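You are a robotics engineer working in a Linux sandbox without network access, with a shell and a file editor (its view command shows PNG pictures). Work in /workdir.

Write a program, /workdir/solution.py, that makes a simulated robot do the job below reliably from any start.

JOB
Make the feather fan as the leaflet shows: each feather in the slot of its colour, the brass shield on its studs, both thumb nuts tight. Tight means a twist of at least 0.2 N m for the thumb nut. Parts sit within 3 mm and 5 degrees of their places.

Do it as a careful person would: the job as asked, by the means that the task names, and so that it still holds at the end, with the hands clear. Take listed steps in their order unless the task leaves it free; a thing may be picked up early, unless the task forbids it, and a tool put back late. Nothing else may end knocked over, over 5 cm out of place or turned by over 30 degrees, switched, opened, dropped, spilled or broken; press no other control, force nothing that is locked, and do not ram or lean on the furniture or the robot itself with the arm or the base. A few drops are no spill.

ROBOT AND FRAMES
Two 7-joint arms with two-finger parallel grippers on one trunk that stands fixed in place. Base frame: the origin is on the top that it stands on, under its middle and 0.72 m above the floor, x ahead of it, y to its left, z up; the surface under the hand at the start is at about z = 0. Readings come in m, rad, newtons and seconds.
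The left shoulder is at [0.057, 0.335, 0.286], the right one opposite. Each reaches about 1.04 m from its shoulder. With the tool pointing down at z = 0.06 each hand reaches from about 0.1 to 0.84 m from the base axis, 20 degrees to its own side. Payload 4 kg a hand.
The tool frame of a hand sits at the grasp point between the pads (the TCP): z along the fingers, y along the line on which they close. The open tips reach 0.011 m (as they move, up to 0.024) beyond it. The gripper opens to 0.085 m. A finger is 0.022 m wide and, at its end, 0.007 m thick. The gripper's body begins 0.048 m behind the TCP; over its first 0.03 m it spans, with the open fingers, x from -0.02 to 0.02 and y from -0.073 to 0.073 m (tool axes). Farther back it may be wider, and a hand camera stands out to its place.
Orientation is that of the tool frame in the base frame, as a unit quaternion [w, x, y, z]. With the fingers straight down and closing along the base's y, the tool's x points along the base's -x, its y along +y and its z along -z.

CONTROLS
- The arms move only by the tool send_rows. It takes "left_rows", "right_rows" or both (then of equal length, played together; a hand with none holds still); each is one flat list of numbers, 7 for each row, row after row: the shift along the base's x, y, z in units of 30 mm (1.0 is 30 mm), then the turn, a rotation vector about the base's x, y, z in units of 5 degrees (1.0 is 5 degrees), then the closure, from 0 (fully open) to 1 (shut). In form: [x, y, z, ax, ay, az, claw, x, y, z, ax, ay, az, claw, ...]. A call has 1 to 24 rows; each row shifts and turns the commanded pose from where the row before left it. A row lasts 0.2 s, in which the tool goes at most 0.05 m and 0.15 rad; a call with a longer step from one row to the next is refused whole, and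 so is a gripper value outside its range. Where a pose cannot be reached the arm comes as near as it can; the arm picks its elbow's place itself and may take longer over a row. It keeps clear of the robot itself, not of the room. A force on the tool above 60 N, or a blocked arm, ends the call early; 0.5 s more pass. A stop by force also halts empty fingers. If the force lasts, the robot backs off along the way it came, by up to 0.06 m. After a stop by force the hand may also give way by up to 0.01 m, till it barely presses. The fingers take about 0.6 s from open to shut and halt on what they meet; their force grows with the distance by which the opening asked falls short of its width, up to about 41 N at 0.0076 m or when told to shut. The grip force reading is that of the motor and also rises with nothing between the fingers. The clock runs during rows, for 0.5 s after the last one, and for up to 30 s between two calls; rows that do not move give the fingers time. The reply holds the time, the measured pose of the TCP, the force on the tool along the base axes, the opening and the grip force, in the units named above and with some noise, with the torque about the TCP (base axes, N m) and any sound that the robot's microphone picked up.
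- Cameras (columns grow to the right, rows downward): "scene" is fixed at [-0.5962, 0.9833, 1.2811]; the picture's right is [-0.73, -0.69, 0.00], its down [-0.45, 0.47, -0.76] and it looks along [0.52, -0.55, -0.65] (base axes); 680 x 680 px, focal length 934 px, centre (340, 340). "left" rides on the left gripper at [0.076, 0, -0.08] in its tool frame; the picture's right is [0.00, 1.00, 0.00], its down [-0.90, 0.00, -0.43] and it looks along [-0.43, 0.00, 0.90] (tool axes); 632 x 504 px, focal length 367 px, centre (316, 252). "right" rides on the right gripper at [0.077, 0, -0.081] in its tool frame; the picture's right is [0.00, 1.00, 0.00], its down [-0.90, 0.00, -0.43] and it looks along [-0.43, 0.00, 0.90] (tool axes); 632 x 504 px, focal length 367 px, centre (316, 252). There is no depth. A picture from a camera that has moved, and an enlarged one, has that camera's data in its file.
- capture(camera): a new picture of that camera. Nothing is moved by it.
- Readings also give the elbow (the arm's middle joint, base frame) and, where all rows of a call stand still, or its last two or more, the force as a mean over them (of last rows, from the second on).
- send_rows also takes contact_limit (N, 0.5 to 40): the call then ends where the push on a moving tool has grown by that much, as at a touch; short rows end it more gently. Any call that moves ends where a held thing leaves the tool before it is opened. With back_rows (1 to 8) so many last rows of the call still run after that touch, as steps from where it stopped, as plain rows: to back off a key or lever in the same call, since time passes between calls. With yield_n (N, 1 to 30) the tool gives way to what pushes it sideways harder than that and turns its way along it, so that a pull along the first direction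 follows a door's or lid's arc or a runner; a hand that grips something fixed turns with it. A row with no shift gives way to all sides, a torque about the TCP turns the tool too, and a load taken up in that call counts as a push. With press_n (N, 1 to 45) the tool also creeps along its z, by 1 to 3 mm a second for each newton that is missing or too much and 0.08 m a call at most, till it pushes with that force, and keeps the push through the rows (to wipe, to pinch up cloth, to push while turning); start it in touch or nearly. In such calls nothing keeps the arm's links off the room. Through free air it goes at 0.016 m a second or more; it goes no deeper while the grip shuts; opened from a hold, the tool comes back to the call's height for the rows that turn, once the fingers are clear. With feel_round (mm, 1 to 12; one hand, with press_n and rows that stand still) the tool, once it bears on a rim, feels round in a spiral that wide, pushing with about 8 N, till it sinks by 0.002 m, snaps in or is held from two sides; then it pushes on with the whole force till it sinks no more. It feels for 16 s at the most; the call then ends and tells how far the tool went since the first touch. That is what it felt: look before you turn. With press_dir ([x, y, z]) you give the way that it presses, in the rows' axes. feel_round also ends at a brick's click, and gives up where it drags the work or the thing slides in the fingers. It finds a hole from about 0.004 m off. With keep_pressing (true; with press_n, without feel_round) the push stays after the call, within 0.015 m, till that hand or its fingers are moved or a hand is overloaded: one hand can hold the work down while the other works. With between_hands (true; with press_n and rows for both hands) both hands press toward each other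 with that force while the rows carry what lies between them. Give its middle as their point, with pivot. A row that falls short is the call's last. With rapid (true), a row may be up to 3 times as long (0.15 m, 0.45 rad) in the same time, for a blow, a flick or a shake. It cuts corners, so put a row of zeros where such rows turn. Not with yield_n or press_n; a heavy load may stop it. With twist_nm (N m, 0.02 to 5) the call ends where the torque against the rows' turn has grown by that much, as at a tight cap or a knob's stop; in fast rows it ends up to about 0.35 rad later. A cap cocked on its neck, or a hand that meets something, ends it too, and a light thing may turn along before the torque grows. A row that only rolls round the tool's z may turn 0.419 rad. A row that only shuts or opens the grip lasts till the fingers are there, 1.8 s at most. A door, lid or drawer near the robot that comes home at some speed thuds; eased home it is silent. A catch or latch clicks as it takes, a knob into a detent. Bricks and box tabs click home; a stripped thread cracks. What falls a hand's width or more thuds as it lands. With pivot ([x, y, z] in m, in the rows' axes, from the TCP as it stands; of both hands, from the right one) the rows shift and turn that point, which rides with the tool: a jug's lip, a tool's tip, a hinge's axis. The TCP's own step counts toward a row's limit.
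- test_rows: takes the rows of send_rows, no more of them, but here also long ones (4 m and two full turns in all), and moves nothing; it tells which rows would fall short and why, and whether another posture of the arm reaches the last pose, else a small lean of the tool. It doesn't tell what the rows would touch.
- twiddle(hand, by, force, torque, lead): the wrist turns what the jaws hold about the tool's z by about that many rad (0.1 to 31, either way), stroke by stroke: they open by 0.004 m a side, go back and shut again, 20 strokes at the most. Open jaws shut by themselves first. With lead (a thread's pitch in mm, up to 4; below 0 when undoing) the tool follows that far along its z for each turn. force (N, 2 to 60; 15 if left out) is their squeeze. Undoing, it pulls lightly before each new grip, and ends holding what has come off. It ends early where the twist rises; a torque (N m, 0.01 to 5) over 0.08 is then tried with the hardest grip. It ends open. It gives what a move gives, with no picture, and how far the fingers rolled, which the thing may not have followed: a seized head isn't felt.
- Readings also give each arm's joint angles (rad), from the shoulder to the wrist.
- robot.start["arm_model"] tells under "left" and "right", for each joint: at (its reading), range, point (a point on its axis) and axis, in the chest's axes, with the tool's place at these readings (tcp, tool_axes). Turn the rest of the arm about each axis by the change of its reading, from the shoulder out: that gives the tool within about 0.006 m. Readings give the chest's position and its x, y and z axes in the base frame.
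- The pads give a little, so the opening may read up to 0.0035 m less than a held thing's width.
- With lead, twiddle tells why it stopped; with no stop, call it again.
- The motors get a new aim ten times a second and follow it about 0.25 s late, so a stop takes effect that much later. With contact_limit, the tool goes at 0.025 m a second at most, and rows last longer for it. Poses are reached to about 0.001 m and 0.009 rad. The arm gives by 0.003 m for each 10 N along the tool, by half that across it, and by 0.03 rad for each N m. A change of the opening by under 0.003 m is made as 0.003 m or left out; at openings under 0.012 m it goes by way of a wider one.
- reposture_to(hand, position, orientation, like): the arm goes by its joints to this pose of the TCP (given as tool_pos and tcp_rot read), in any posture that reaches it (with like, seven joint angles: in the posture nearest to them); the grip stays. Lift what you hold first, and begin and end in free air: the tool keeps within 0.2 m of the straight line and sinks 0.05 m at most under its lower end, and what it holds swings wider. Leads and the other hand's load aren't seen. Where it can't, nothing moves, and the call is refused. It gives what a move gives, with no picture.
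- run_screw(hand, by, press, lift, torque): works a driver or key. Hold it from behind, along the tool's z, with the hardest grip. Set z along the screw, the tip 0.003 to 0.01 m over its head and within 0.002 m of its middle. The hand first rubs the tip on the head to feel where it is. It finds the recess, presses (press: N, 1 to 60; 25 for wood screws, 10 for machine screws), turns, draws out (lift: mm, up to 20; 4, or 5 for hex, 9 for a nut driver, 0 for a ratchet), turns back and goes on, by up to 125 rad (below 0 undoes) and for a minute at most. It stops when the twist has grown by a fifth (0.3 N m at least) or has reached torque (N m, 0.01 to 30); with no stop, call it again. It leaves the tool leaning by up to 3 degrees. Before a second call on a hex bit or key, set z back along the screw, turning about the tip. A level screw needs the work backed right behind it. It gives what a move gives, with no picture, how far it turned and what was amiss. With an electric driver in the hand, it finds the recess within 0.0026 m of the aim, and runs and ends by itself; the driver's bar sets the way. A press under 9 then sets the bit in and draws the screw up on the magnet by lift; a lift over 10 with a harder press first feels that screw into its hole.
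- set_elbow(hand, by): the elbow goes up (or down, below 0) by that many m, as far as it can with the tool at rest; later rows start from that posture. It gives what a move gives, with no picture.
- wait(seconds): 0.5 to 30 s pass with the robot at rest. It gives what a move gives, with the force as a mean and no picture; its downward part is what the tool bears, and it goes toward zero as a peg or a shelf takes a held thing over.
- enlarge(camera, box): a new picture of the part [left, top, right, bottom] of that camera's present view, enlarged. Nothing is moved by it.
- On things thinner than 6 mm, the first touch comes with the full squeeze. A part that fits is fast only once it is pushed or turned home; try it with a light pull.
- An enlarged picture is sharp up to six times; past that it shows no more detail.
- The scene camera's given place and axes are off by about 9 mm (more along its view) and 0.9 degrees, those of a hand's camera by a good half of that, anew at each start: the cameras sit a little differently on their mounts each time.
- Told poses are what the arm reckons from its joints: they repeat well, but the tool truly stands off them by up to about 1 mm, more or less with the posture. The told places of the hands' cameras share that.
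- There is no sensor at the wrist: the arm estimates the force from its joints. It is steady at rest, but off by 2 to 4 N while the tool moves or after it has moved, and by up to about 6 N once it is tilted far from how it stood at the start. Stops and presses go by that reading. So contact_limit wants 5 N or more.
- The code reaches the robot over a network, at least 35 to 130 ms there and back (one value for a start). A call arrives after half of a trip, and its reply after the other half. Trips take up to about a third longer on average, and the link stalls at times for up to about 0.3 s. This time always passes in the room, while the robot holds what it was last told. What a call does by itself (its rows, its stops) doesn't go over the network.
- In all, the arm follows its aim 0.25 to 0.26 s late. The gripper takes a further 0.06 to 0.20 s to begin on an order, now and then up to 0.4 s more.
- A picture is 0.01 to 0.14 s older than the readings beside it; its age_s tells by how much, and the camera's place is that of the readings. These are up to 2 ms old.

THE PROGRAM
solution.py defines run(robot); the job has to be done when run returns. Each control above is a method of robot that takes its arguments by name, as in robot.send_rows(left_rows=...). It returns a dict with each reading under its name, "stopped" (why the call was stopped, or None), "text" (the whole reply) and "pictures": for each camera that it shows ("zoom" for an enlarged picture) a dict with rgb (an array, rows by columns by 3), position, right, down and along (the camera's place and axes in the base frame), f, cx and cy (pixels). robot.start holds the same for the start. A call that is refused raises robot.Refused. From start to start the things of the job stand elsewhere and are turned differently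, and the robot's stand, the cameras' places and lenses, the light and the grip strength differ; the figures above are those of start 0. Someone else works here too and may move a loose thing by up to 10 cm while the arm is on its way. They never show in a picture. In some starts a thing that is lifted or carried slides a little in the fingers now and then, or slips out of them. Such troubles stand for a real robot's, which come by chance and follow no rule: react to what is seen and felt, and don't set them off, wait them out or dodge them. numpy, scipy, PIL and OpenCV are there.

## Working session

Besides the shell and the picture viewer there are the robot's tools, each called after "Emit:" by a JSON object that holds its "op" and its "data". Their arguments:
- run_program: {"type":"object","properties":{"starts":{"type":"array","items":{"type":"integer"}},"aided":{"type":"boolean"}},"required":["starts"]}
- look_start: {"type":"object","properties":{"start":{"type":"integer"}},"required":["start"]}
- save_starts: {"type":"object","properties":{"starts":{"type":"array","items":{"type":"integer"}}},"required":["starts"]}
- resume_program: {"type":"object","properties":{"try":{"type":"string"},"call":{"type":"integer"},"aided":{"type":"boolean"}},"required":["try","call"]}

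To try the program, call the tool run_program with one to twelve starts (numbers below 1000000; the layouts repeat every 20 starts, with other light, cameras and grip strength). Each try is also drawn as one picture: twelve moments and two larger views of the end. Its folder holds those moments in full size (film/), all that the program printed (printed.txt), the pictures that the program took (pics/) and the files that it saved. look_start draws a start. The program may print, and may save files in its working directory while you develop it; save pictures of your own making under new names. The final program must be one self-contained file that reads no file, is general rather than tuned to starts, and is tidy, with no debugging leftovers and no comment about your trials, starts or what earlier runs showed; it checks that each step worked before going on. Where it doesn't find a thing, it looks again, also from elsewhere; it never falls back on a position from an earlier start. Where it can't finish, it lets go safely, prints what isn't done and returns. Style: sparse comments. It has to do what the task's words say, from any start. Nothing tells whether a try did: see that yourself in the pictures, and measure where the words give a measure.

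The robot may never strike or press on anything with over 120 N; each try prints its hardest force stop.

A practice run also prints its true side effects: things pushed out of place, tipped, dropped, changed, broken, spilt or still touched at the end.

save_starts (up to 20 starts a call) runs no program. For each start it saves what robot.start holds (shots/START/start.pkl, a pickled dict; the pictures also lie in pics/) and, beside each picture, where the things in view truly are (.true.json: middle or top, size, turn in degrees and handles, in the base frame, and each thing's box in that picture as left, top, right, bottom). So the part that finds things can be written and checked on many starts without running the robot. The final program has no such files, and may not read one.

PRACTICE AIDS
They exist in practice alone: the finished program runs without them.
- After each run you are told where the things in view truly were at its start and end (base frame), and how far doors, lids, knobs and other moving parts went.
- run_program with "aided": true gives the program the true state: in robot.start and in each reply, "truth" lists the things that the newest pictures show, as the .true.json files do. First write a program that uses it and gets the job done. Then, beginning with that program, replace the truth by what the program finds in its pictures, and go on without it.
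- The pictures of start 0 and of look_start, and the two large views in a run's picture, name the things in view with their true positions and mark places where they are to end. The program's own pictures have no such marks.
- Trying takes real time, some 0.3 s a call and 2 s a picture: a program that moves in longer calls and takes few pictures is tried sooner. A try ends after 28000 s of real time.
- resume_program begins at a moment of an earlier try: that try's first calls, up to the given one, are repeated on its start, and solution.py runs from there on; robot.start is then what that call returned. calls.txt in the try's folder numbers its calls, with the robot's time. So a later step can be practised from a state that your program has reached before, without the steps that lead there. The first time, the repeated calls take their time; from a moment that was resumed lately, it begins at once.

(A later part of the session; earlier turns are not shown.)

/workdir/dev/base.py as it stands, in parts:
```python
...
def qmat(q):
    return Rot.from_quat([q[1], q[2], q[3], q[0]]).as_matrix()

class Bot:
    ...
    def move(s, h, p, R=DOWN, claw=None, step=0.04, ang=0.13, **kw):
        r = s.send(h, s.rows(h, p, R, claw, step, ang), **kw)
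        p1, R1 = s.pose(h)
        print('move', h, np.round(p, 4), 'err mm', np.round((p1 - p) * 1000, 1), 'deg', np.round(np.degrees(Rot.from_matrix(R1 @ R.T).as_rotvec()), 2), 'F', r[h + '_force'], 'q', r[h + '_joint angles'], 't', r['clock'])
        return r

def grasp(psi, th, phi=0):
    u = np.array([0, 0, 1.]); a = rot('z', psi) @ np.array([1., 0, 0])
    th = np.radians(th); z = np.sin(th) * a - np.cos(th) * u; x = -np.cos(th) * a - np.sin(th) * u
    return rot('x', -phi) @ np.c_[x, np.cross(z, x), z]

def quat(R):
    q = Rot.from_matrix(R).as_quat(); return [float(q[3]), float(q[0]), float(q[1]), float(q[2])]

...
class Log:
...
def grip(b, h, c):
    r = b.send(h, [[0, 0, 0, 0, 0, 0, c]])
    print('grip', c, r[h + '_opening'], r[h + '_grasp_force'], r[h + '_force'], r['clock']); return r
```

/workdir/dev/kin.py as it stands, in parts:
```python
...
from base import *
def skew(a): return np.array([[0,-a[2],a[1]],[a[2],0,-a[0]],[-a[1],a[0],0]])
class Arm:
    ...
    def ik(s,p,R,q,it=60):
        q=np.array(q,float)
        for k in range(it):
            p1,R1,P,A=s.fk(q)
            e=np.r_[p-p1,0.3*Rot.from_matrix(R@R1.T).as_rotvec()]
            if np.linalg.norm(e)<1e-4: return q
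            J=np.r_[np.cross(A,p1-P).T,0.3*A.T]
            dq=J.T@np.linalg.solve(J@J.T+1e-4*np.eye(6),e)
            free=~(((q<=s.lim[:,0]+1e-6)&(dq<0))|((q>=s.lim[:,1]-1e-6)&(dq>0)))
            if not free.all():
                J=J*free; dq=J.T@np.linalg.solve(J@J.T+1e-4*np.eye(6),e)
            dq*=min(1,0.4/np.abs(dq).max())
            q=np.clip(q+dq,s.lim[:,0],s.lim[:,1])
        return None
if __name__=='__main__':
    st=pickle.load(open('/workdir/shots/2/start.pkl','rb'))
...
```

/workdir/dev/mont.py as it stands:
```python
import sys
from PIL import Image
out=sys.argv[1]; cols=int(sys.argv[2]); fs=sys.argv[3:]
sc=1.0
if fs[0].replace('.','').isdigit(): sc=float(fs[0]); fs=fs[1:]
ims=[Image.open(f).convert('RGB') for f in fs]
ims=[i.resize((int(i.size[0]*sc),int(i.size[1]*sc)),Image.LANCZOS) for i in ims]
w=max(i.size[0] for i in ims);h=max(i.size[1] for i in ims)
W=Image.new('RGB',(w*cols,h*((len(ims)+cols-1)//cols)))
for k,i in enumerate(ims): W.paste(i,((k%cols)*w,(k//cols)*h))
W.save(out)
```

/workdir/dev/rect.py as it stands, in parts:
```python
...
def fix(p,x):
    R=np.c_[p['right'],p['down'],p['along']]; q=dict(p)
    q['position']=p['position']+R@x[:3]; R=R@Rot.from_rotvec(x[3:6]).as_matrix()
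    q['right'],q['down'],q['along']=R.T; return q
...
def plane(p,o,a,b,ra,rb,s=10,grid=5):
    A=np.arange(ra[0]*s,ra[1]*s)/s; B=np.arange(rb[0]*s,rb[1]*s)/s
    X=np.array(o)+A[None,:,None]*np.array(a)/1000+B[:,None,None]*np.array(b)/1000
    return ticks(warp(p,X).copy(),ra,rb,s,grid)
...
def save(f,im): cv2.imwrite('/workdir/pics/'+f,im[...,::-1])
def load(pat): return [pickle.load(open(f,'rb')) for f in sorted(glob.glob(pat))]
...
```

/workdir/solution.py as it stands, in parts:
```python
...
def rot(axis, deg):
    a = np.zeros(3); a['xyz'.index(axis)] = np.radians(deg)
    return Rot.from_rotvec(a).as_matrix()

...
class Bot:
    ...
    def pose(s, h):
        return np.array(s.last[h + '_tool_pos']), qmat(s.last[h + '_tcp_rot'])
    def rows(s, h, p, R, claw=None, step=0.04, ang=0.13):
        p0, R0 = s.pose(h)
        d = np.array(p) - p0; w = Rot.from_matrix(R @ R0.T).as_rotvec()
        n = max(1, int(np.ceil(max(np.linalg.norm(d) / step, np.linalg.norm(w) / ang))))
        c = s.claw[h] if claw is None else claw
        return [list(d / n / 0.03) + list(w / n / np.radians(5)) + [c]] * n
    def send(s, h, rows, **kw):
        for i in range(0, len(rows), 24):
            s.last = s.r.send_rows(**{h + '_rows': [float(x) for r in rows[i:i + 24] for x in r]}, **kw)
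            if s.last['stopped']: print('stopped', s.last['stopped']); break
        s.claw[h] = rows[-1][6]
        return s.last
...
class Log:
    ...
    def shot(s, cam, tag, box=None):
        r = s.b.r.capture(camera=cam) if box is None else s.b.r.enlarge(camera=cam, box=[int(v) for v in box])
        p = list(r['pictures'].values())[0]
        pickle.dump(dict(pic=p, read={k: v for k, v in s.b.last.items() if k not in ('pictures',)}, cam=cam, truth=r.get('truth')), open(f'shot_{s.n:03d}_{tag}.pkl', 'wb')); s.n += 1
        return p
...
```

Emit:
{"op": "run_program", "data": {"starts": [2], "aided": true}}

```text
start 2: the program ran to its end; ended at 48 s after 43 calls; force stops 0; side effects: mantel brown1 is still touched; mantel blue1 is still touched; picture: runs/006_start2/film.png
truly, at the start (base frame, m): marble fan foot middle [0.31, 0.085, 0.045], turned -90.0 degrees; red feather middle [0.3, 0.389, 0.098], turned -90.0 degrees; green feather middle [0.38, 0.419, 0.098], turned -90.0 degrees; brown feather middle [0.3, 0.265, 0.098], turned -90.0 degrees; brown feather middle [0.38, 0.295, 0.098], turned -90.0 degrees; green feather middle [0.38, 0.357, 0.098], turned -90.0 degrees; red feather middle [0.3, 0.327, 0.098], turned -90.0 degrees; yellow feather middle [0.38, -0.265, 0.076], turned -90.0 degrees; blue feather middle [0.3, -0.235, 0.076], turned -90.0 degrees; white feather middle [0.38, -0.327, 0.076], turned -90.0 degrees; blue feather middle [0.3, -0.359, 0.076], turned -90.0 degrees; yellow feather middle [0.3, -0.297, 0.076], turned -90.0 degrees; brass shield middle [0.215, -0.29, 0.044], turned -90.0 degrees; thumb nut middle [0.215, 0.27, 0.016], turned -90.0 degrees; thumb nut middle [0.215, 0.34, 0.016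], turned -90.0 degrees; feather fan leaflet middle [0.606, -0.282, 0.133], turned -90.0 degrees
truly, at the end (base frame, m): marble fan foot middle [0.31, 0.085, 0.045], turned -90.0 degrees; red feather middle [0.3, 0.389, 0.098], turned -90.0 degrees; green feather middle [0.38, 0.419, 0.098], turned -90.0 degrees; brown feather middle [0.3, 0.265, 0.098], turned -90.0 degrees; brown feather middle [0.393, 0.099, 0.235], turned -89.0 degrees; green feather middle [0.38, 0.357, 0.098], turned -90.0 degrees; red feather middle [0.3, 0.327, 0.098], turned -90.0 degrees; yellow feather middle [0.38, -0.265, 0.076], turned -90.0 degrees; blue feather middle [0.3, -0.235, 0.076], turned -90.0 degrees; white feather middle [0.38, -0.327, 0.076], turned -90.0 degrees; blue feather middle [0.299, -0.356, 0.076], turned -90.0 degrees; yellow feather middle [0.3, -0.297, 0.076], turned -90.0 degrees; brass shield middle [0.215, -0.29, 0.044], turned -90.0 degrees; thumb nut middle [0.215, 0.27, 0.016], turned -90.0 degrees; thumb nut middle [0.215, 0.34, 0.016], turned -90.0 degrees; feather board middle [0.33, 0.0, 0.016], turned -90.0 degrees
 [ 0.34 -0.11  0.11] F [-1.8, 0.7, 2.3] q [-0.148, 0.178, -0.616, 1.625, 0.112, 1.374, -0.483] t 28.9
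move left [0.4861 0.295  0.2015] err mm [-0.6 -0.2  0.2] deg [-0.01  0.38  0.36] F [-2.4, 1.0, 1.3] q [-0.162, 0.894, -0.49, 1.089, 0.218, 1.838, -0.295] t 31.7
move left [0.4115 0.295  0.0951] err mm [ 0.5 -0.1 -0.6] deg [-0.18  0.17 -0.18] F [-3.2, 2.6, 2.3] q [-0.218, 0.897, -0.494, 1.52, 0.251, 1.424, -0.342] t 33.1
move left [0.3886 0.295  0.0623] err mm [-1.   0.1 -0.4] deg [ 0.18 -0.2  -0.18] F [-2.6, 2.7, 1.6] q [-0.216, 0.913, -0.478, 1.632, 0.269, 1.295, -0.363] t 35.9
grip 0.9 0.0171 23.7 [-2.7, 2.7, 2.1] 38.3
grip 1.0 0.0171 23.9 [-2.6, 2.8, 2.1] 39.1
move left [0.3886 0.295  0.1023] err mm [0.4 0.  0.6] deg [-0.15 -0.09  0.29] F [-1.8, 1.9, 0.6] q [-0.243, 0.846, -0.513, 1.607, 0.243, 1.386, -0.36] t 40.8
move left [0.3886 0.295  0.2623] err mm [0.2 0.4 0.1] deg [-0.03  0.17 -0.11] F [-2.8, 0.6, 0.4] q [-0.267, 0.627, -0.572, 1.422, 0.147, 1.777, -0.325] t 43.5
move left [0.4 0.1 0.2] err mm [ 0.2 -1.1 -0.3] deg [ 0.18 -0.09 -0.18] F [-2.5, 1.5, 0.3] q [0.134, 0.824, -0.569, 1.274, 0.058, 1.644, -0.661] t 45.4
move right [ 0.4  -0.05  0.28] err mm [ 1.8 -3.5 -0.6] deg [ 0.29 -0.21 -0.42] F [-3.2, -1.4, -1.6] q [2.758, -1.969, 0.49, 2.168, 1.419, 1.534, 3.068] t 46.8
clock: 47.8
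left_tool_pos: [0.4006, 0.0992, 0.1996]
left_tcp_rot: [-0.001, 0.954, 0.0, -0.3]
left_force: [-2.8, 2.1, 0.8]
left_mean force: [-2.79, 2.1, 0.8]
left_ft_torque: [-0.41, -0.37, 0.24]
left_opening: 0.0171
left_grasp_force: 23.1
left_joint angles: [0.131, 0.824, -0.571, 1.274, 0.056, 1.644, -0.661]
left_elbow: [0.3648, 0.296, 0.574]
right_tool_pos: [0.4009, -0.0527, 0.2796]
right_tcp_rot: [0.383, -0.595, 0.597, 0.378]
right_force: [-3.3, -1.4, -1.4]
right_mean force: [-3.27, -1.43, -1.49]
right_ft_torque: [0.02, -0.36, 0.01]
right_opening: 0.0851
right_grasp_force: 0.1
right_joint angles: [2.759, -1.962, 0.492, 2.166, 1.419, 1.536, 3.065]
right_elbow: [0.424, -0.4699, 0.1281]
right joints allow a turn about the tool's z of: [6.283, 0.0]
the right upper arm leant on something, up to 27 N
chest position: [0.0, 0.0001, 0.2857]
chest axes: [[1.0, 0.0, 0.0], [0.0, 1.0, 0.0], [0.0, 0.0, 1.0]]
[{'name': 'brown feather', 'centre': [0.3, 0.265, 0.098], 'size': [0.034, 0.012, 0.175], 'yaw': -90.0, 'tilt': 0, 'foot_top_z': [0.011, 0.186]}, {'name': 'brown feather', 'centre': [0.393, 0.099, 0.235], 'size': [0.034, 0.012, 0.175], 'yaw': -89.0, 'tilt': 1, 'foot_top_z': [0.147, 0.323]}]
```

```bash
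cd /workdir/runs/006_start2; head -c 3000 printed.txt; cd pics; python3 /workdir/dev/mont.py /workdir/pics/m.png 4 0.8 $(ls *.png | tail -12)
```

```text
move right [ 0.35 -0.25  0.35] err mm [-0.3 -0.1 -0.1] deg [ 0.23 -0.34 -0.34] F [-1.3, -0.6, -0.3] q [-0.515, -0.014, -0.756, 1.731, -0.01, 1.415, 2.897] t 1.4
move left [0.4  0.2  0.33] err mm [-0.1  0.7 -0.1] deg [ 0.11 -0.34  0.  ] F [-0.2, 0.3, -0.4] q [-0.597, 0.391, -1.349, 1.618, 0.389, 1.44, 2.354] t 2.2
move right [ 0.4  -0.05  0.4 ] err mm [ 0.1 -0.5  1.2] deg [ 0.04 -0.12  0.5 ] F [-0.3, -1.7, -2.3] q [2.621, -1.562, 0.618, 1.969, 1.164, 1.285, 3.07] t 9.4
grip 0.2 0.0683 0.0 [-0.1, 0.8, -0.3] 11.6
grip 0.4 0.0511 0.0 [-0.2, 0.8, -0.3] 12.6
grip 0.6 0.0343 0.0 [-0.1, 0.8, -0.3] 13.9
grip 0.7 0.0252 0.1 [-0.1, 0.8, -0.3] 14.9
grip 0.8 0.0171 0.0 [-0.1, 0.8, -0.3] 15.9
grip 0.85 0.0123 0.1 [-0.2, 0.8, -0.3] 16.9
grip 0.9 0.0084 0.1 [-0.1, 0.8, -0.3] 18.3
grip 0.85 0.0123 0.0 [-0.1, 0.8, -0.3] 19.3
move left [0.4  0.2  0.33] err mm [-0.2  0.   0.3] deg [-0.08 -0.08  0.16] F [-4.1, -0.3, 3.0] q [-0.372, 0.227, -0.911, 1.62, 0.182, 1.382, 1.007] t 22.8
grip 0.68 0.0276 0.1 [-4.2, -0.2, 3.0] 24.9
move left [0.4  0.2  0.33] err mm [ 0.  -0.3  0.6] deg [-0.35 -0.08 -0.21] F [-2.5, 0.2, 1.0] q [-0.18, 0.18, -0.644, 1.623, 0.105, 1.374, -0.3] t 27.9
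move left [0.4  0.2  0.33] err mm [-0.1  0.6 -0.4] deg [ 0.34 -0.11  0.11] F [-1.8, 0.7, 2.3] q [-0.148, 0.178, -0.616, 1.625, 0.112, 1.374, -0.483] t 28.9
move left [0.4861 0.295  0.2015] err mm [-0.6 -0.2  0.2] deg [-0.01  0.38  0.36] F [-2.4, 1.0, 1.3] q [-0.162, 0.894, -0.49, 1.089, 0.218, 1.838, -0.295] t 31.7
move left [0.4115 0.295  0.0951] err mm [ 0.5 -0.1 -0.6] deg [-0.18  0.17 -0.18] F [-3.2, 2.6, 2.3] q [-0.218, 0.897, -0.494, 1.52, 0.251, 1.424, -0.342] t 33.1
move left [0.3886 0.295  0.0623] err mm [-1.   0.1 -0.4] deg [ 0.18 -0.2  -0.18] F [-2.6, 2.7, 1.6] q [-0.216, 0.913, -0.478, 1.632, 0.269, 1.295, -0.363] t 35.9
grip 0.9 0.0171 23.7 [-2.7, 2.7, 2.1] 38.3
grip 1.0 0.0171 23.9 [-2.6, 2.8, 2.1] 39.1
move left [0.3886 0.295  0.1023] err mm [0.4 0.  0.6] deg [-0.15 -0.09  0.29] F [-1.8, 1.9, 0.6] q [-0.243, 0.846, -0.513, 1.607, 0.243, 1.386, -0.36] t 40.8
move left [0.3886 0.295  0.2623] err mm [0.2 0.4 0.1] deg [-0.03  0.17 -0.11] F [-2.8, 0.6, 0.4] q [-0.267, 0.627, -0.572, 1.422, 0.147, 1.777, -0.325] t 43.5
move left [0.4 0.1 0.2] err mm [ 0.2 -1.1 -0.3] deg [ 0.18 -0.09 -0.18] F [-2.5, 1.5, 0.3] q [0.134, 0.824, -0.569, 1.274, 0.058, 1.644, -0.661] t 45.4
move right [ 0.4  -0.05  0.28] err mm [ 1.8 -3.5 -0.6] deg [ 0.29 -0.21 -0.42] F [-3.2, -1.4, -1.6] q [2.758, -1.969, 0.49, 2.168, 1.419, 1.534, 3.068] t 46.8
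clock: 47.8
left_tool_pos: [0.4006, 0.0992, 0.1996]
left_tcp_rot: [-0.001, 0.954, 0.0, -0.3]
left_force: [-2.8, 2.1, 0.8]
left_mean force: [-2.79, 2.1, 0.8]
left_ft_torque: [-0.41, -0.37, 0.24]
left_opening: 0.0171
left_grasp_force: 23.1
left_joint angles: [0.131, 0.824, -0.571, 1.274, 0.056, 1.644, -0.661]
left_elbow: [0.3648, 0.296, 0.574]
right_tool_pos: [0.4009, -0.0527, 0.2796]
right_tcp_rot: [0.383, -0.595, 0.597, 0.378]
right_force: [-3.3, -1.4, -1.4]
right_mean fo
```

View /workdir/pics/m.png

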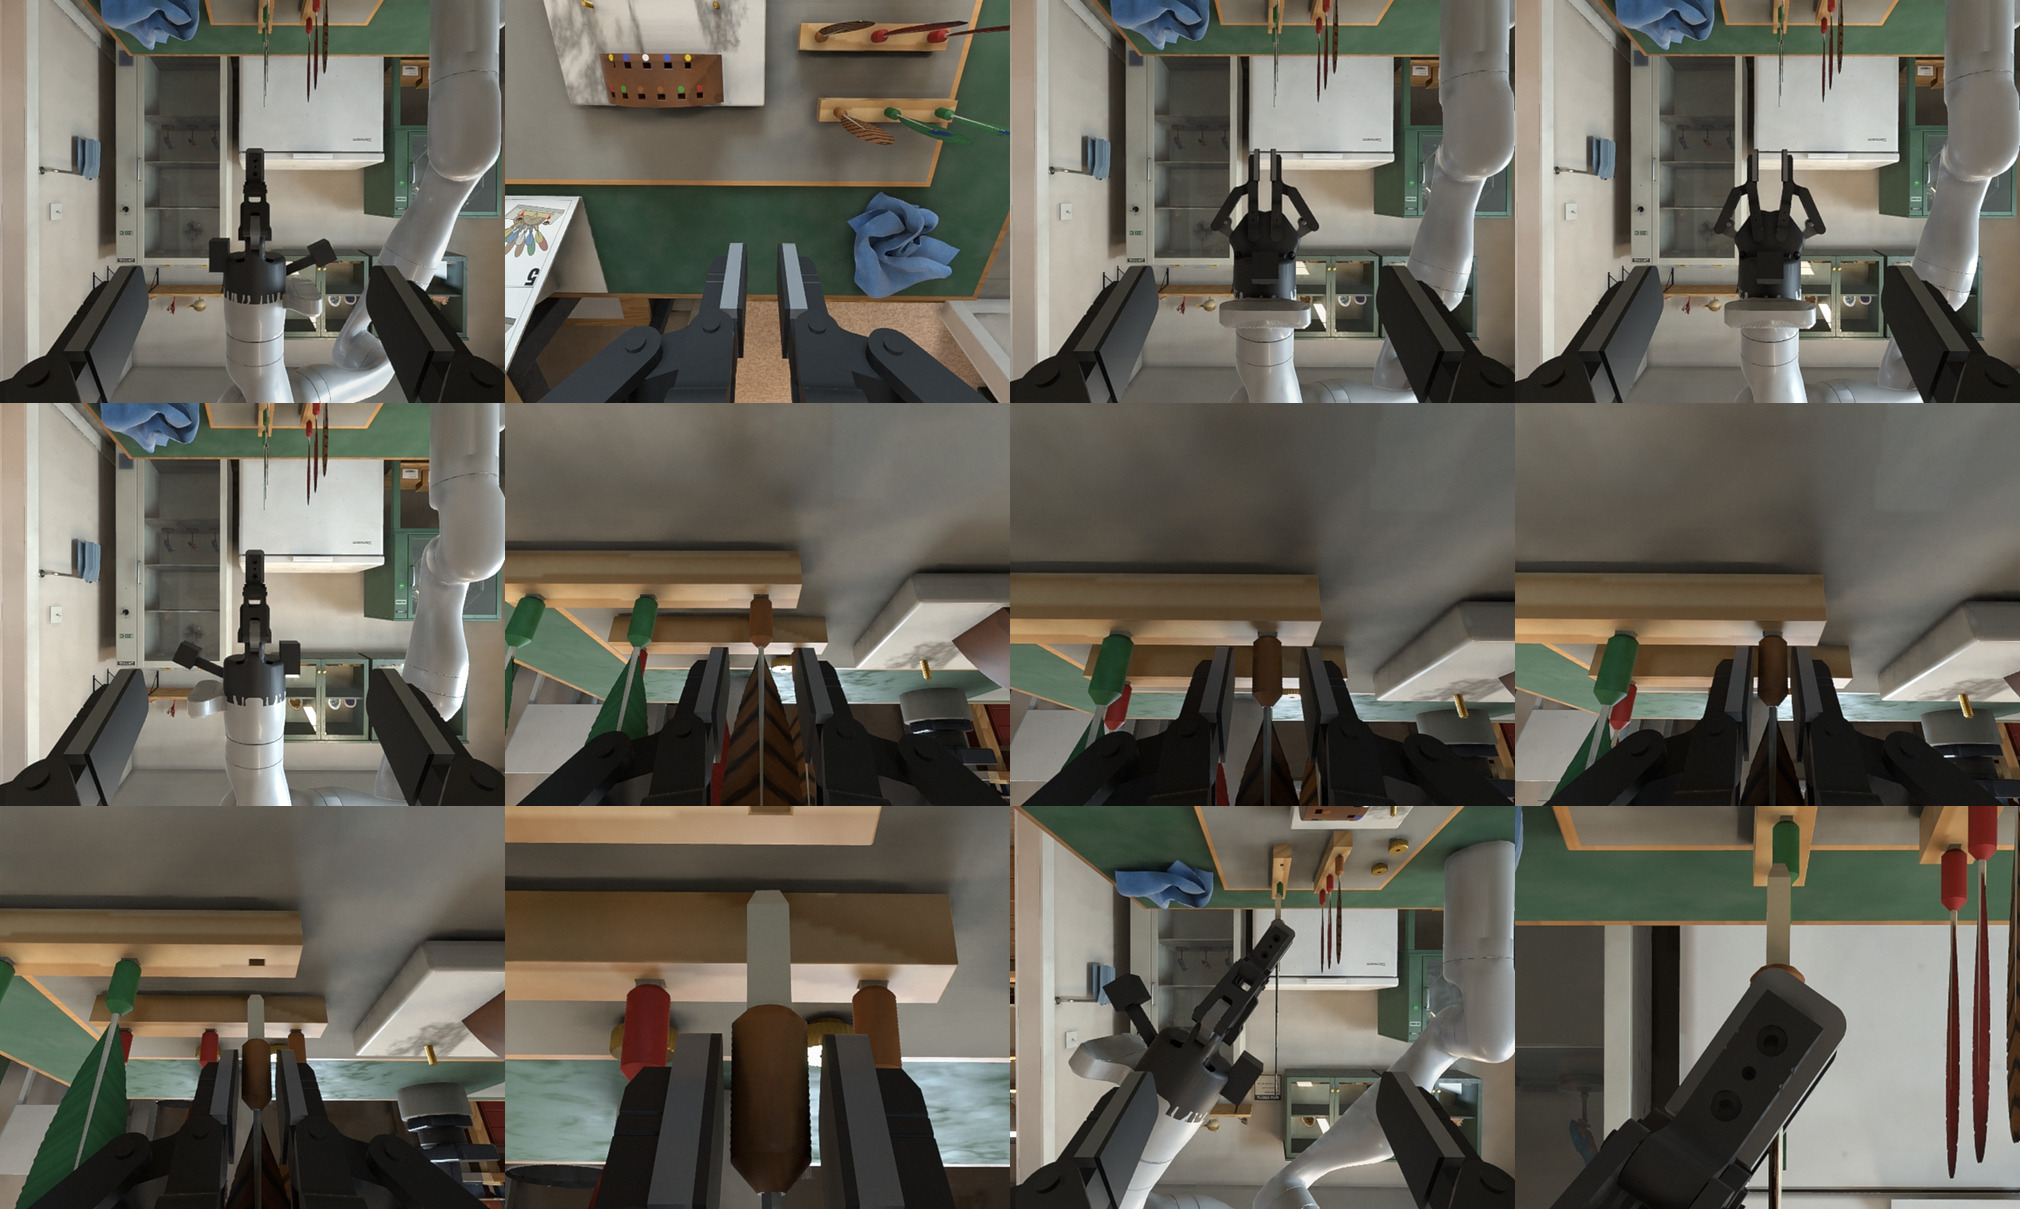

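```bash
cd /workdir/dev; cat > r2.py <<'EOF'
from rect import *
x=pickle.load(open('cal2.pkl','rb'))
S=load('../runs/006_start2/shot_*.pkl')
def tool(s,h='left'): return np.array(s['read'][h+'_tool_pos']),qmat(s['read'][h+'_tcp_rot'])
p,R=tool(S[0]); a=plane(S[0]['pic'],p,R[:,0],R[:,2],(-80,120),(-200,40),4)
p,R=tool(S[2]); b=plane(S[2]['pic'],p+R[:,0]*0.011,R[:,1],R[:,2],(-70,70),(-200,40),4)
p,R=tool(S[11]); c=plane(S[11]['pic'],p+R[:,2]*0.015,[1,0,0],[0,0,-1],(-25,25),(-45,51),10)
p,R=tool(S[9]); d=plane(fix(S[9]['pic'],x),p+R[:,2]*0.015,[0,-1,0],[0,0,-1],(-20,20),(-45,51),10)
save('m.png',np.hstack([a,b,c,d]))
EOF
python3 r2.py
```

```text
(no output)
```

View /workdir/pics/m.png

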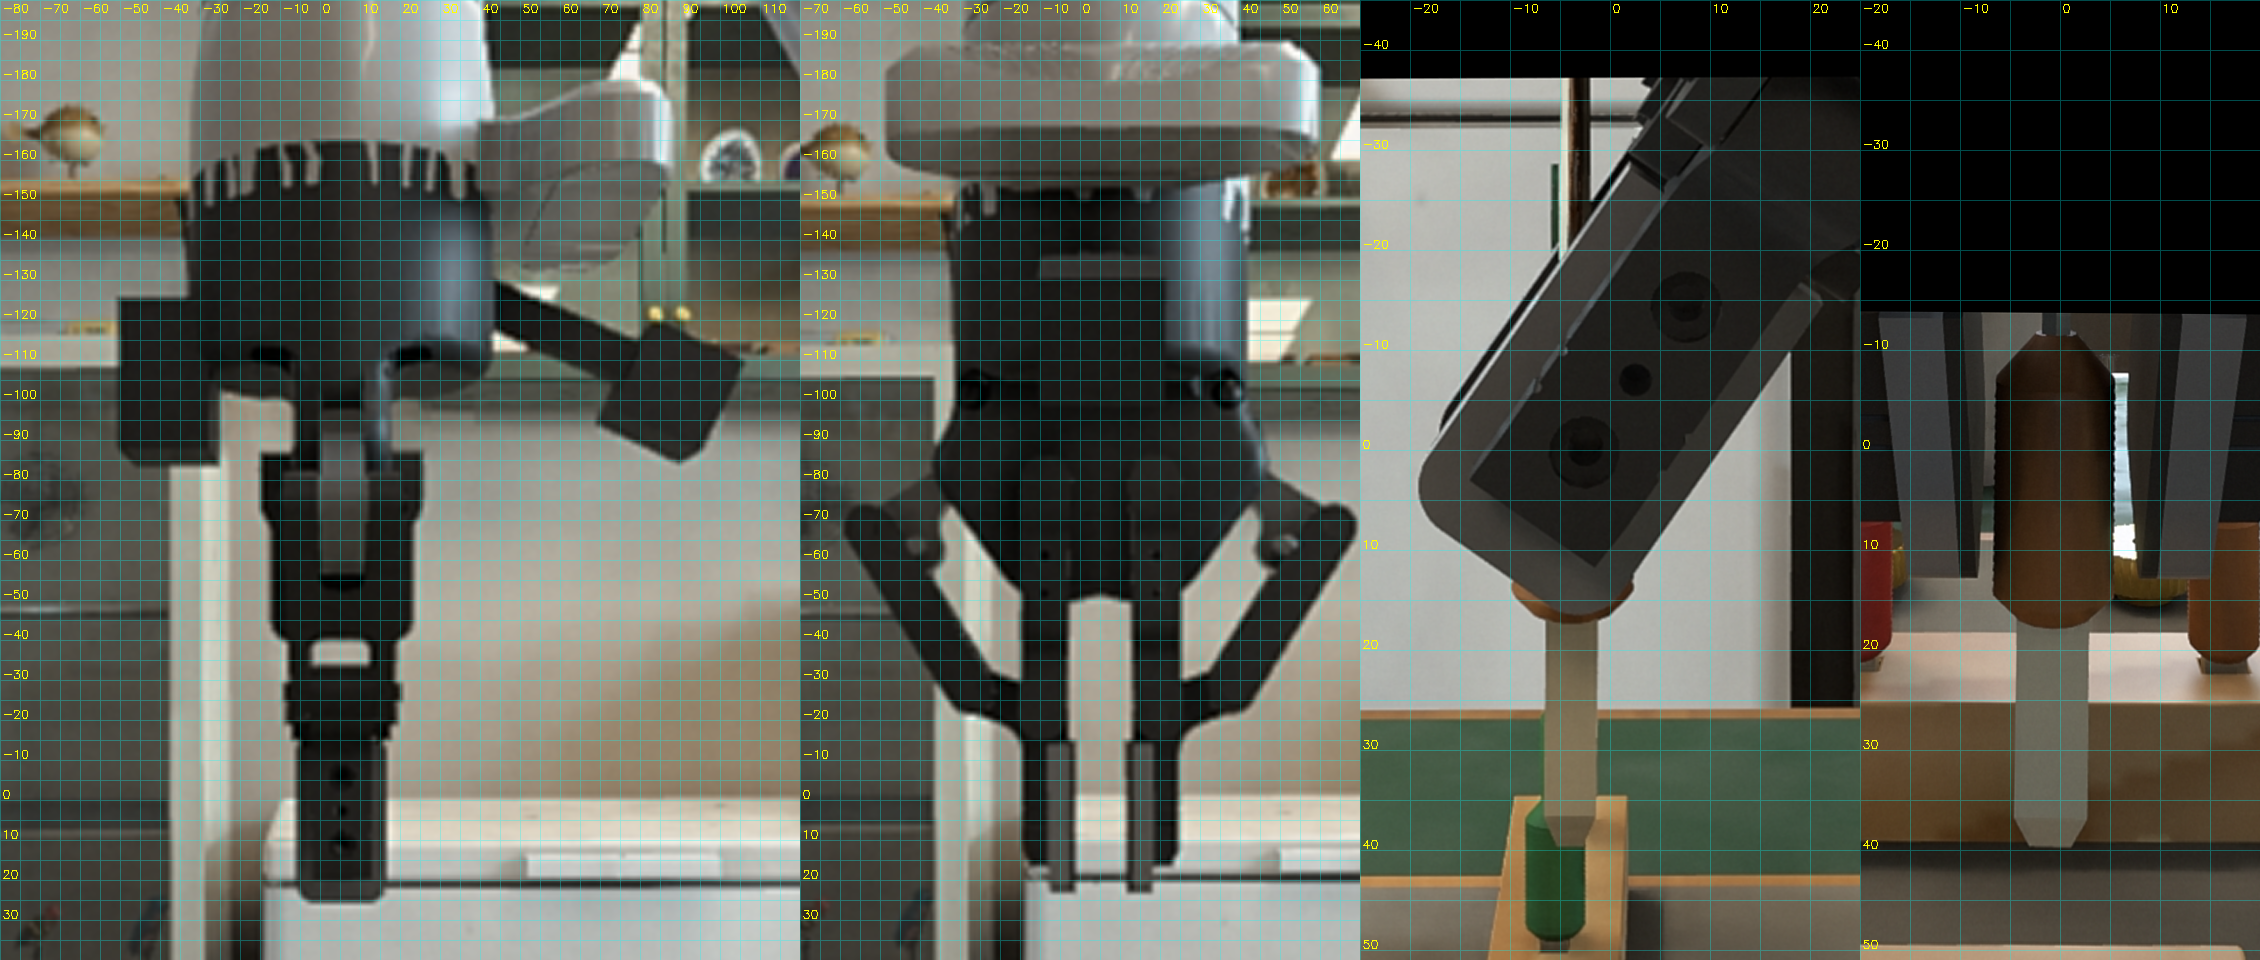

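```bash
cd /workdir; python3 - <<'EOF'
s=open('dev/kin.py').read()
body=s[s.index('def skew'):s.index("if __name__")]
open('dev/base2.py','w').write(open('dev/base.py').read()+'\n'+body.replace("dq*=min(1,0.4/np.abs(dq).max())","dq*=min(1,0.4/(np.abs(dq).max()+1e-12))"))
EOF
cat dev/base2.py > solution.py; cat >> solution.py <<'EOF'

def run(robot):
    b = Bot(robot); L = Log(b); A = {h: Arm(robot.start, h) for h in ('left', 'right')}
    R = grasp(180, 35); p = np.array([0.46, 0.295, 0.25])
    q = A['left'].ik(p, R, [0, 0.8, 0, 1.2, 0, 1.7, 0]); print(q)
    b.last = robot.reposture_to(hand='left', position=list(p), orientation=quat(R), like=[float(v) for v in q]); print(b.last['text'])
    grip(b, 'left', 0.68)
    b.move('left', [0.45, 0.295, 0.12], R)
    for th, zg, zt in [(35, 0.047, 0.018), (42, 0.05, 0.017), (50, 0.05, 0.017), (50, 0.055, 0.017), (50, 0.06, 0.017), (60, 0.058, 0.017), (42, 0.055, 0.02)]:
        R = grasp(180, th)
        g = np.array([0.38, 0.295, zg]) - zt * R[:, 2]
        b.move('left', g - 0.03 * R[:, 2], R)
        b.move('left', g, R, step=0.01)
        print('TEST', th, zg, zt)
        grip(b, 'left', 1.0); grip(b, 'left', 0.68)
    b.move('left', g - 0.03 * R[:, 2], R)
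EOF
```

```text
(no output)
```

Emit:
{"op": "run_program", "data": {"starts": [2], "aided": true}}

```text
start 2: the program ran to its end; ended at 44 s after 32 calls; force stops 0; side effects: none; picture: runs/007_start2/film.png
truly, at the start (base frame, m): marble fan foot middle [0.31, 0.085, 0.045], turned -90.0 degrees; red feather middle [0.3, 0.389, 0.098], turned -90.0 degrees; green feather middle [0.38, 0.419, 0.098], turned -90.0 degrees; brown feather middle [0.3, 0.265, 0.098], turned -90.0 degrees; brown feather middle [0.38, 0.295, 0.098], turned -90.0 degrees; green feather middle [0.38, 0.357, 0.098], turned -90.0 degrees; red feather middle [0.3, 0.327, 0.098], turned -90.0 degrees; yellow feather middle [0.38, -0.265, 0.076], turned -90.0 degrees; blue feather middle [0.3, -0.235, 0.076], turned -90.0 degrees; white feather middle [0.38, -0.327, 0.076], turned -90.0 degrees; blue feather middle [0.3, -0.359, 0.076], turned -90.0 degrees; yellow feather middle [0.3, -0.297, 0.076], turned -90.0 degrees; brass shield middle [0.215, -0.29, 0.044], turned -90.0 degrees; thumb nut middle [0.215, 0.27, 0.016], turned -90.0 degrees; thumb nut middle [0.215, 0.34, 0.016], turned -90.0 degrees; feather fan leaflet middle [0.606, -0.282, 0.133], turned -90.0 degrees
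truly, at the end (base frame, m): marble fan foot middle [0.31, 0.085, 0.045], turned -90.0 degrees; red feather middle [0.3, 0.389, 0.098], turned -90.0 degrees; green feather middle [0.38, 0.419, 0.098], turned -90.0 degrees; brown feather middle [0.3, 0.265, 0.098], turned -90.0 degrees; brown feather middle [0.382, 0.295, 0.098], turned -90.0 degrees; green feather middle [0.38, 0.357, 0.098], turned -90.0 degrees; red feather middle [0.3, 0.327, 0.098], turned -90.0 degrees; yellow feather middle [0.38, -0.265, 0.076], turned -90.0 degrees; blue feather middle [0.3, -0.235, 0.076], turned -90.0 degrees; white feather middle [0.38, -0.327, 0.076], turned -90.0 degrees; blue feather middle [0.3, -0.359, 0.076], turned -90.0 degrees; yellow feather middle [0.3, -0.297, 0.076], turned -90.0 degrees; brass shield middle [0.215, -0.29, 0.044], turned -90.0 degrees; thumb nut middle [0.215, 0.27, 0.016], turned -90.0 degrees; thumb nut middle [0.215, 0.34, 0.016], turned -90.0 degrees; blue duster middle [0.587, 0.42, 0.018], its own corners [[0.578, 0.432, 0.001], [0.553, 0.339, 0.001], [0.671, 0.401, 0.001], [0.606, 0.533, 0.001]], 28% lying open
g [0.15 0.09 0.07] F [-1.6, 3.4, 2.3] q [0.047, 0.941, -0.028, 1.511, -0.023, 1.424, -0.061] t 17.7
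TEST 42 0.05 0.017
grip 1.0 0.0157 36.4 [-3.1, 3.6, 1.9] 18.7
grip 0.68 0.0276 0.1 [-1.6, 3.2, 1.9] 19.7
move left [0.416  0.295  0.0802] err mm [-0.5  0.1  0.7] deg [-0.2  -0.2  -0.16] F [-3.7, 1.4, 0.4] q [0.042, 1.047, -0.026, 1.281, -0.028, 1.681, -0.054] t 20.7
move left [0.393  0.295  0.0609] err mm [ 0.7  0.1 -0.7] deg [ 0.21  0.31 -0.1 ] F [-1.8, 2.8, 4.0] q [0.047, 1.052, -0.026, 1.368, -0.028, 1.597, -0.059] t 22.1
TEST 50 0.05 0.017
grip 1.0 0.0143 36.7 [-2.0, 2.8, 4.6] 23.1
grip 0.68 0.0273 0.2 [-1.8, 2.8, 4.0] 24.2
move left [0.416  0.295  0.0852] err mm [ 0.1 -0.2  0.5] deg [-0.15 -0.2  -0.06] F [-3.3, 2.9, 0.7] q [0.044, 1.04, -0.026, 1.278, -0.03, 1.691, -0.056] t 25.0
move left [0.393  0.295  0.0659] err mm [-0.4 -0.6 -0.4] deg [-0.15 -0.1  -0.06] F [-3.1, 2.1, 1.4] q [0.044, 1.038, -0.028, 1.381, -0.03, 1.593, -0.054] t 26.4
TEST 50 0.055 0.017
grip 1.0 0.0168 36.9 [-3.9, 2.4, 1.5] 27.6
grip 0.68 0.0276 0.1 [-3.3, 2.4, 1.5] 28.9
move left [0.416  0.295  0.0902] err mm [0.2 0.4 0.2] deg [ 0.1   0.05 -0.05] F [-2.4, 1.9, 2.4] q [0.044, 1.037, -0.024, 1.272, -0.03, 1.703, -0.058] t 29.7
move left [0.393  0.295  0.0709] err mm [-0.2 -0.4 -0.5] deg [ 0.1   0.05 -0.05] F [-1.6, 0.5, 1.9] q [0.045, 1.031, -0.026, 1.377, -0.03, 1.607, -0.058] t 31.2
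TEST 50 0.06 0.017
grip 1.0 0.0192 36.8 [-1.8, 0.3, 2.6] 32.2
grip 0.68 0.0273 0.0 [-1.6, 0.5, 1.9] 33.3
move left [0.4207 0.295  0.0815] err mm [-0.6  0.4 -0.4] deg [ 0.11 -0.25  0.2 ] F [-1.5, 1.6, 1.3] q [0.042, 1.19, -0.021, 1.094, -0.038, 1.899, -0.058] t 34.3
move left [0.3947 0.295  0.0665] err mm [0.2 0.2 0.4] deg [-0.24  0.26  0.27] F [-1.9, 2.1, 1.9] q [0.04, 1.175, -0.026, 1.208, -0.038, 1.808, -0.052] t 35.5
TEST 60 0.058 0.017
grip 1.0 0.0175 36.4 [-2.0, 2.4, 2.4] 36.8
grip 0.68 0.0273 0.1 [-1.9, 2.3, 1.7] 37.8
move left [0.4135 0.295  0.0922] err mm [ 0.5  0.8 -0.4] deg [ 0.21 -0.06 -0.08] F [-3.5, 1.4, 0.6] q [0.047, 0.923, -0.026, 1.414, -0.023, 1.536, -0.061] t 39.0
move left [0.3934 0.295  0.0699] err mm [-0.6 -0.7  0.1] deg [ 0.28 -0.06 -0.23] F [-2.5, 2.1, 1.1] q [0.051, 0.927, -0.028, 1.506, -0.023, 1.438, -0.061] t 40.6
TEST 42 0.055 0.02
grip 1.0 0.0189 37.3 [-3.0, 2.3, 2.1] 41.8
grip 0.68 0.0276 0.2 [-2.4, 2.2, 1.1] 42.8
move left [0.4135 0.295  0.0922] err mm [ 0.7 -0.2  0.3] deg [-0.49 -0.16 -0.3 ] F [-2.8, 0.8, 0.8] q [0.042, 0.922, -0.03, 1.414, -0.026, 1.534, -0.051] t 43.6
```

```bash
cd /workdir; cat $(ls -d runs/* | tail -1)/printed.txt | cut -c1-200
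```

```text
[ 0.05270817  0.72695574 -0.0116812   1.15661883 -0.03014536  1.86771277
 -0.06349258]
clock: 7.7
left_tool_pos: [0.4605, 0.295, 0.2499]
left_tcp_rot: [0.002, 0.953, 0.0, -0.302]
left_force: [-3.4, 0.9, 1.5]
left_ft_torque: [-0.26, -0.56, 0.06]
left_opening: 0.0851
left_grasp_force: 0.0
left_joint angles: [0.042, 0.731, -0.03, 1.152, -0.026, 1.871, -0.07]
left_elbow: [0.341, 0.324, 0.599]
right_tool_pos: [0.4321, -0.1576, 0.3499]
right_tcp_rot: [0.0, 0.002, 1.0, 0.0]
right_force: [0.0, 0.1, 0.0]
right_ft_torque: [-0.01, 0.01, -0.01]
right_opening: 0.0851
right_grasp_force: 0.0
right_joint angles: [-0.145, 0.33, -0.817, 1.431, 0.239, 1.482, 2.473]
right_elbow: [0.1889, -0.356, 0.6851]
chest position: [0.0, 0.0001, 0.2857]
chest axes: [[1.0, 0.0, 0.0], [0.0, 1.0, 0.0], [0.0, 0.0, 1.0]]
grip 0.68 0.0269 0.1 [-3.4, 0.9, 1.5] 9.1
move left [0.45  0.295 0.12 ] err mm [-0.1 -0.4 -0.4] deg [ 0.22  0.17 -0.07] F [-3.2, 4.7, 1.5] q [0.047, 0.857, -0.026, 1.36, -0.019, 1.538, -0.065] t 10.5
move left [0.4075 0.295  0.0863] err mm [-0.4  0.2  1.1] deg [ 0.11 -0.09 -0.03] F [-2.4, 1.6, 1.4] q [0.047, 0.829, -0.03, 1.557, -0.019, 1.363, -0.066] t 11.6
move left [0.3903 0.295  0.0617] err mm [-0.1  0.1 -0.2] deg [-0.22 -0.34  0.07] F [-2.0, 0.8, 2.3] q [0.044, 0.848, -0.033, 1.637, -0.021, 1.262, -0.059] t 13.0
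TEST 35 0.047 0.018
grip 1.0 0.0157 36.1 [-2.1, 0.6, 2.7] 14.2
grip 0.68 0.0276 0.0 [-1.9, 0.6, 2.3] 15.2
move left [0.4114 0.295  0.0849] err mm [-0.1 -0.1  0.7] deg [ 0.15 -0.06  0.07] F [-2.5, 1.4, 1.9] q [0.045, 0.93, -0.028, 1.424, -0.024, 1.518, -0.063] t 16.2
move left [0.3914 0.295  0.0626] err mm [-0.1  0.4 -0.6] deg [0.15 0.09 0.07] F [-1.6, 3.4, 2.3] q [0.047, 0.941, -0.028, 1.511, -0.023, 1.424, -0.061] t 17.7
TEST 42 0.05 0.017
grip 1.0 0.0157 36.4 [-3.1, 3.6, 1.9] 18.7
grip 0.68 0.0276 0.1 [-1.6, 3.2, 1.9] 19.7
move left [0.416  0.295  0.0802] err mm [-0.5  0.1  0.7] deg [-0.2  -0.2  -0.16] F [-3.7, 1.4, 0.4] q [0.042, 1.047, -0.026, 1.281, -0.028, 1.681, -0.054] t 20.7
move left [0.393  0.295  0.0609] err mm [ 0.7  0.1 -0.7] deg [ 0.21  0.31 -0.1 ] F [-1.8, 2.8, 4.0] q [0.047, 1.052, -0.026, 1.368, -0.028, 1.597, -0.059] t 22.1
TEST 50 0.05 0.017
grip 1.0 0.0143 36.7 [-2.0, 2.8, 4.6] 23.1
grip 0.68 0.0273 0.2 [-1.8, 2.8, 4.0] 24.2
move left [0.416  0.295  0.0852] err mm [ 0.1 -0.2  0.5] deg [-0.15 -0.2  -0.06] F [-3.3, 2.9, 0.7] q [0.044, 1.04, -0.026, 1.278, -0.03, 1.691, -0.056] t 25.0
move left [0.393  0.295  0.0659] err mm [-0.4 -0.6 -0.4] deg [-0.15 -0.1  -0.06] F [-3.1, 2.1, 1.4] q [0.044, 1.038, -0.028, 1.381, -0.03, 1.593, -0.054] t 26.4
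TEST 50 0.055 0.017
grip 1.0 0.0168 36.9 [-3.9, 2.4, 1.5] 27.6
grip 0.68 0.0276 0.1 [-3.3, 2.4, 1.5] 28.9
move left [0.416  0.295  0.0902] err mm [0.2 0.4 0.2] deg [ 0.1   0.05 -0.05] F [-2.4, 1.9, 2.4] q [0.044, 1.037, -0.024, 1.272, -0.03, 1.703, -0.058] t 29.7
move left [0.393  0.295  0.0709] err mm [-0.2 -0.4 -0.5] deg [ 0.1   0.05 -0.05] F [-1.6, 0.5, 1.9] q [0.045, 1.031, -0.026, 1.377, -0.03, 1.607, -0.058] t 31.2
TEST 50 0.06 0.017
grip 1.0 0.0192 36.8 [-1.8, 0.3, 2.6] 32.2
grip 0.68 0.0273 0.0 [-1.6, 0.5, 1.9] 33.3
move left [0.4207 0.295  0.0815] err mm [-0.6  0.4 -0.4] deg [ 0.11 -0.25  0.2 ] F [-1.5, 1.6, 1.3] q [0.042, 1.19, -0.021, 1.094, -0.038, 1.899, -0.058] t 34.3
move left [0.3947 0.295  0.0665] err mm [0.2 0.2 0.4] deg [-0.24  0.26  0.27] F [-1.9, 2.1, 1.9] q [0.04, 1.175, -0.026, 1.208, -0.038, 1.808, -0.052] t 35.5
TEST 60 0.058 0.017
grip 1.0 0.0175 36.4 [-2.0, 2.4, 2.4] 36.8
grip 0.68 0.0273 0.1 [-1.9, 2.3, 1.7] 37.8
move left [0.4135 0.295  0.0922] err mm [ 0.5  0.8 -0.4] deg [ 0.21 -0.06 -0.08] F [-3.5, 1.4, 0.6] q [0.047, 0.923, -0.026, 1.414, -0.023, 1.536, -0.061] t 39.0
move left [0.3934 0.295  0.0699] err mm [-0.6 -0.7  0.1] deg [ 0.28 -0.06 -0.23] F [-2.5, 2.1, 1.1] q [0.051, 0.927, -0.028, 1.506, -0.023, 1.438, -0.061] t 40.6
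TEST 42 0.055 0.02
grip 1.0 0.0189 37.3 [-3.0, 2.3, 2.1] 41.8
grip 0.68 0.0276 0.2 [-2.4, 2.2, 1.1] 42.8
move left [0.4135 0.295  0.0922] err mm [ 0.7 -0.2  0.3] deg [-0.49 -0.16 -0.3 ] F [-2.8, 0.8, 0.8] q [0.042, 0.922, -0.03, 1.414, -0.026, 1.534, -0.051] t 43.6
```

```bash
cd /workdir; cat >> dev/base2.py <<'EOF'

def fine(b, h, p, R, n=4, tol=0.0003):
    for i in range(n):
        p1, R1 = b.pose(h); e = np.linalg.norm(p1 - p); a = np.linalg.norm(Rot.from_matrix(R1 @ R.T).as_rotvec())
        if e < tol and a < 0.006: break
        b.send(h, b.rows(h, p, R) + [[0, 0, 0, 0, 0, 0, b.claw[h]]])
        p1, R1 = b.pose(h)
        print('  fine', np.round((p1 - p) * 1000, 1), np.round(np.degrees(Rot.from_matrix(R1 @ R.T).as_rotvec()), 2), b.last['clock'])

def hold(seat, psi, th, phi=0, top=0.027, e=0.011):
    R = grasp(psi, th, phi); u = rot('x', -phi)[:, 2]
    return np.array(seat) + top * u - R @ np.array([-0.011, 0, 0.024 - e]), R, u

def repost(b, A, h, p, R, like):
    q = A[h].ik(np.array(p), R, like)
    b.last = b.r.reposture_to(hand=h, position=[float(v) for v in p], orientation=quat(R), like=[float(v) for v in q])
    print('repost', h, np.round(q, 2), b.last[h + '_joint angles'], b.last['clock'], b.last['stopped'])
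def tr(b, name):
    print([(t['centre'], t['yaw'], t['tilt']) for t in b.r.capture(camera='scene')['truth'] if name in t['name']])
EOF
cat dev/base2.py > solution.py; cat >> solution.py <<'EOF'

def run(robot):
    b = Bot(robot); L = Log(b); A = {h: Arm(robot.start, h) for h in ('left', 'right')}
    h = 'left'
    b.move('right', [0.35, -0.35, 0.35])
    repost(b, A, h, [0.46, 0.295, 0.25], grasp(180, 35), [0, 0.8, 0, 1.2, 0, 1.7, 0])
    for y, phi in [(0.295, -8), (0.357, 24), (0.419, 8)]:
        grip(b, h, 0.72)
        g, R, u = hold([0.38, y, 0.0315], 180, 38)
        b.move(h, g - 0.17 * R[:, 2], R)
        b.move(h, g - 0.03 * R[:, 2], R)
        b.move(h, g, R, step=0.01); fine(b, h, g, R)
        grip(b, h, 1.0)
        b.move(h, g + [0, 0, 0.03], R, step=0.008)
        b.move(h, g + [0.06, 0, 0.08], R)
        u = rot('x', -phi)[:, 2]
        g, R, u = hold(np.array([0.3596, 0.0849, 0.007]) + 0.074 * u, 180, 38, phi)
        b.move(h, g + 0.03 * u + [0.05, 0, 0], R)
        b.move(h, g + 0.025 * u, R, step=0.02); fine(b, h, g + 0.025 * u, R)
        L.shot(h, 'pre', [216, 180, 416, 340])
        for d in [3, 3, 3, 3, 3, 3, 2, 2, 1, 1, 1, 1, 1, 1, 1, 1]:
            r = b.send(h, [list(-u * d / 30) + [0, 0, 0, 1]] + [[0, 0, 0, 0, 0, 0, 1]] * 2)
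            F = np.array(r['left_force']); d = b.pose(h)[0] - g
            print('  ins', np.round(d @ u * 1000, 1), 'F', np.round(F @ u, 1), F, r['left_opening'], [l for l in r['text'].split('\n') if ':' not in l or 'sound' in l])
            if F @ u > 25: break
        L.shot(h, 'in', [216, 180, 416, 340])
        for d in [-1] * 7:
            r = b.send(h, [list(-u * d / 30) + [0, 0, 0, 1]] + [[0, 0, 0, 0, 0, 0, 1]] * 2)
            F = np.array(r['left_force']); d = b.pose(h)[0] - g
            print('  out', np.round(d @ u * 1000, 1), 'F', np.round(F @ u, 1), F, r['left_opening'])
            if F @ u < -6: break
        b.move(h, g, R)
        grip(b, h, 0.82); grip(b, h, 0.78)
        L.shot(h, 'open', [216, 180, 416, 340])
        b.move(h, g - 0.03 * R[:, 2], R, step=0.01)
        b.move(h, g - 0.03 * R[:, 2] + [0.06, 0, 0.03], R)
        tr(b, 'feather')
EOF
```

```text
(no output)
```

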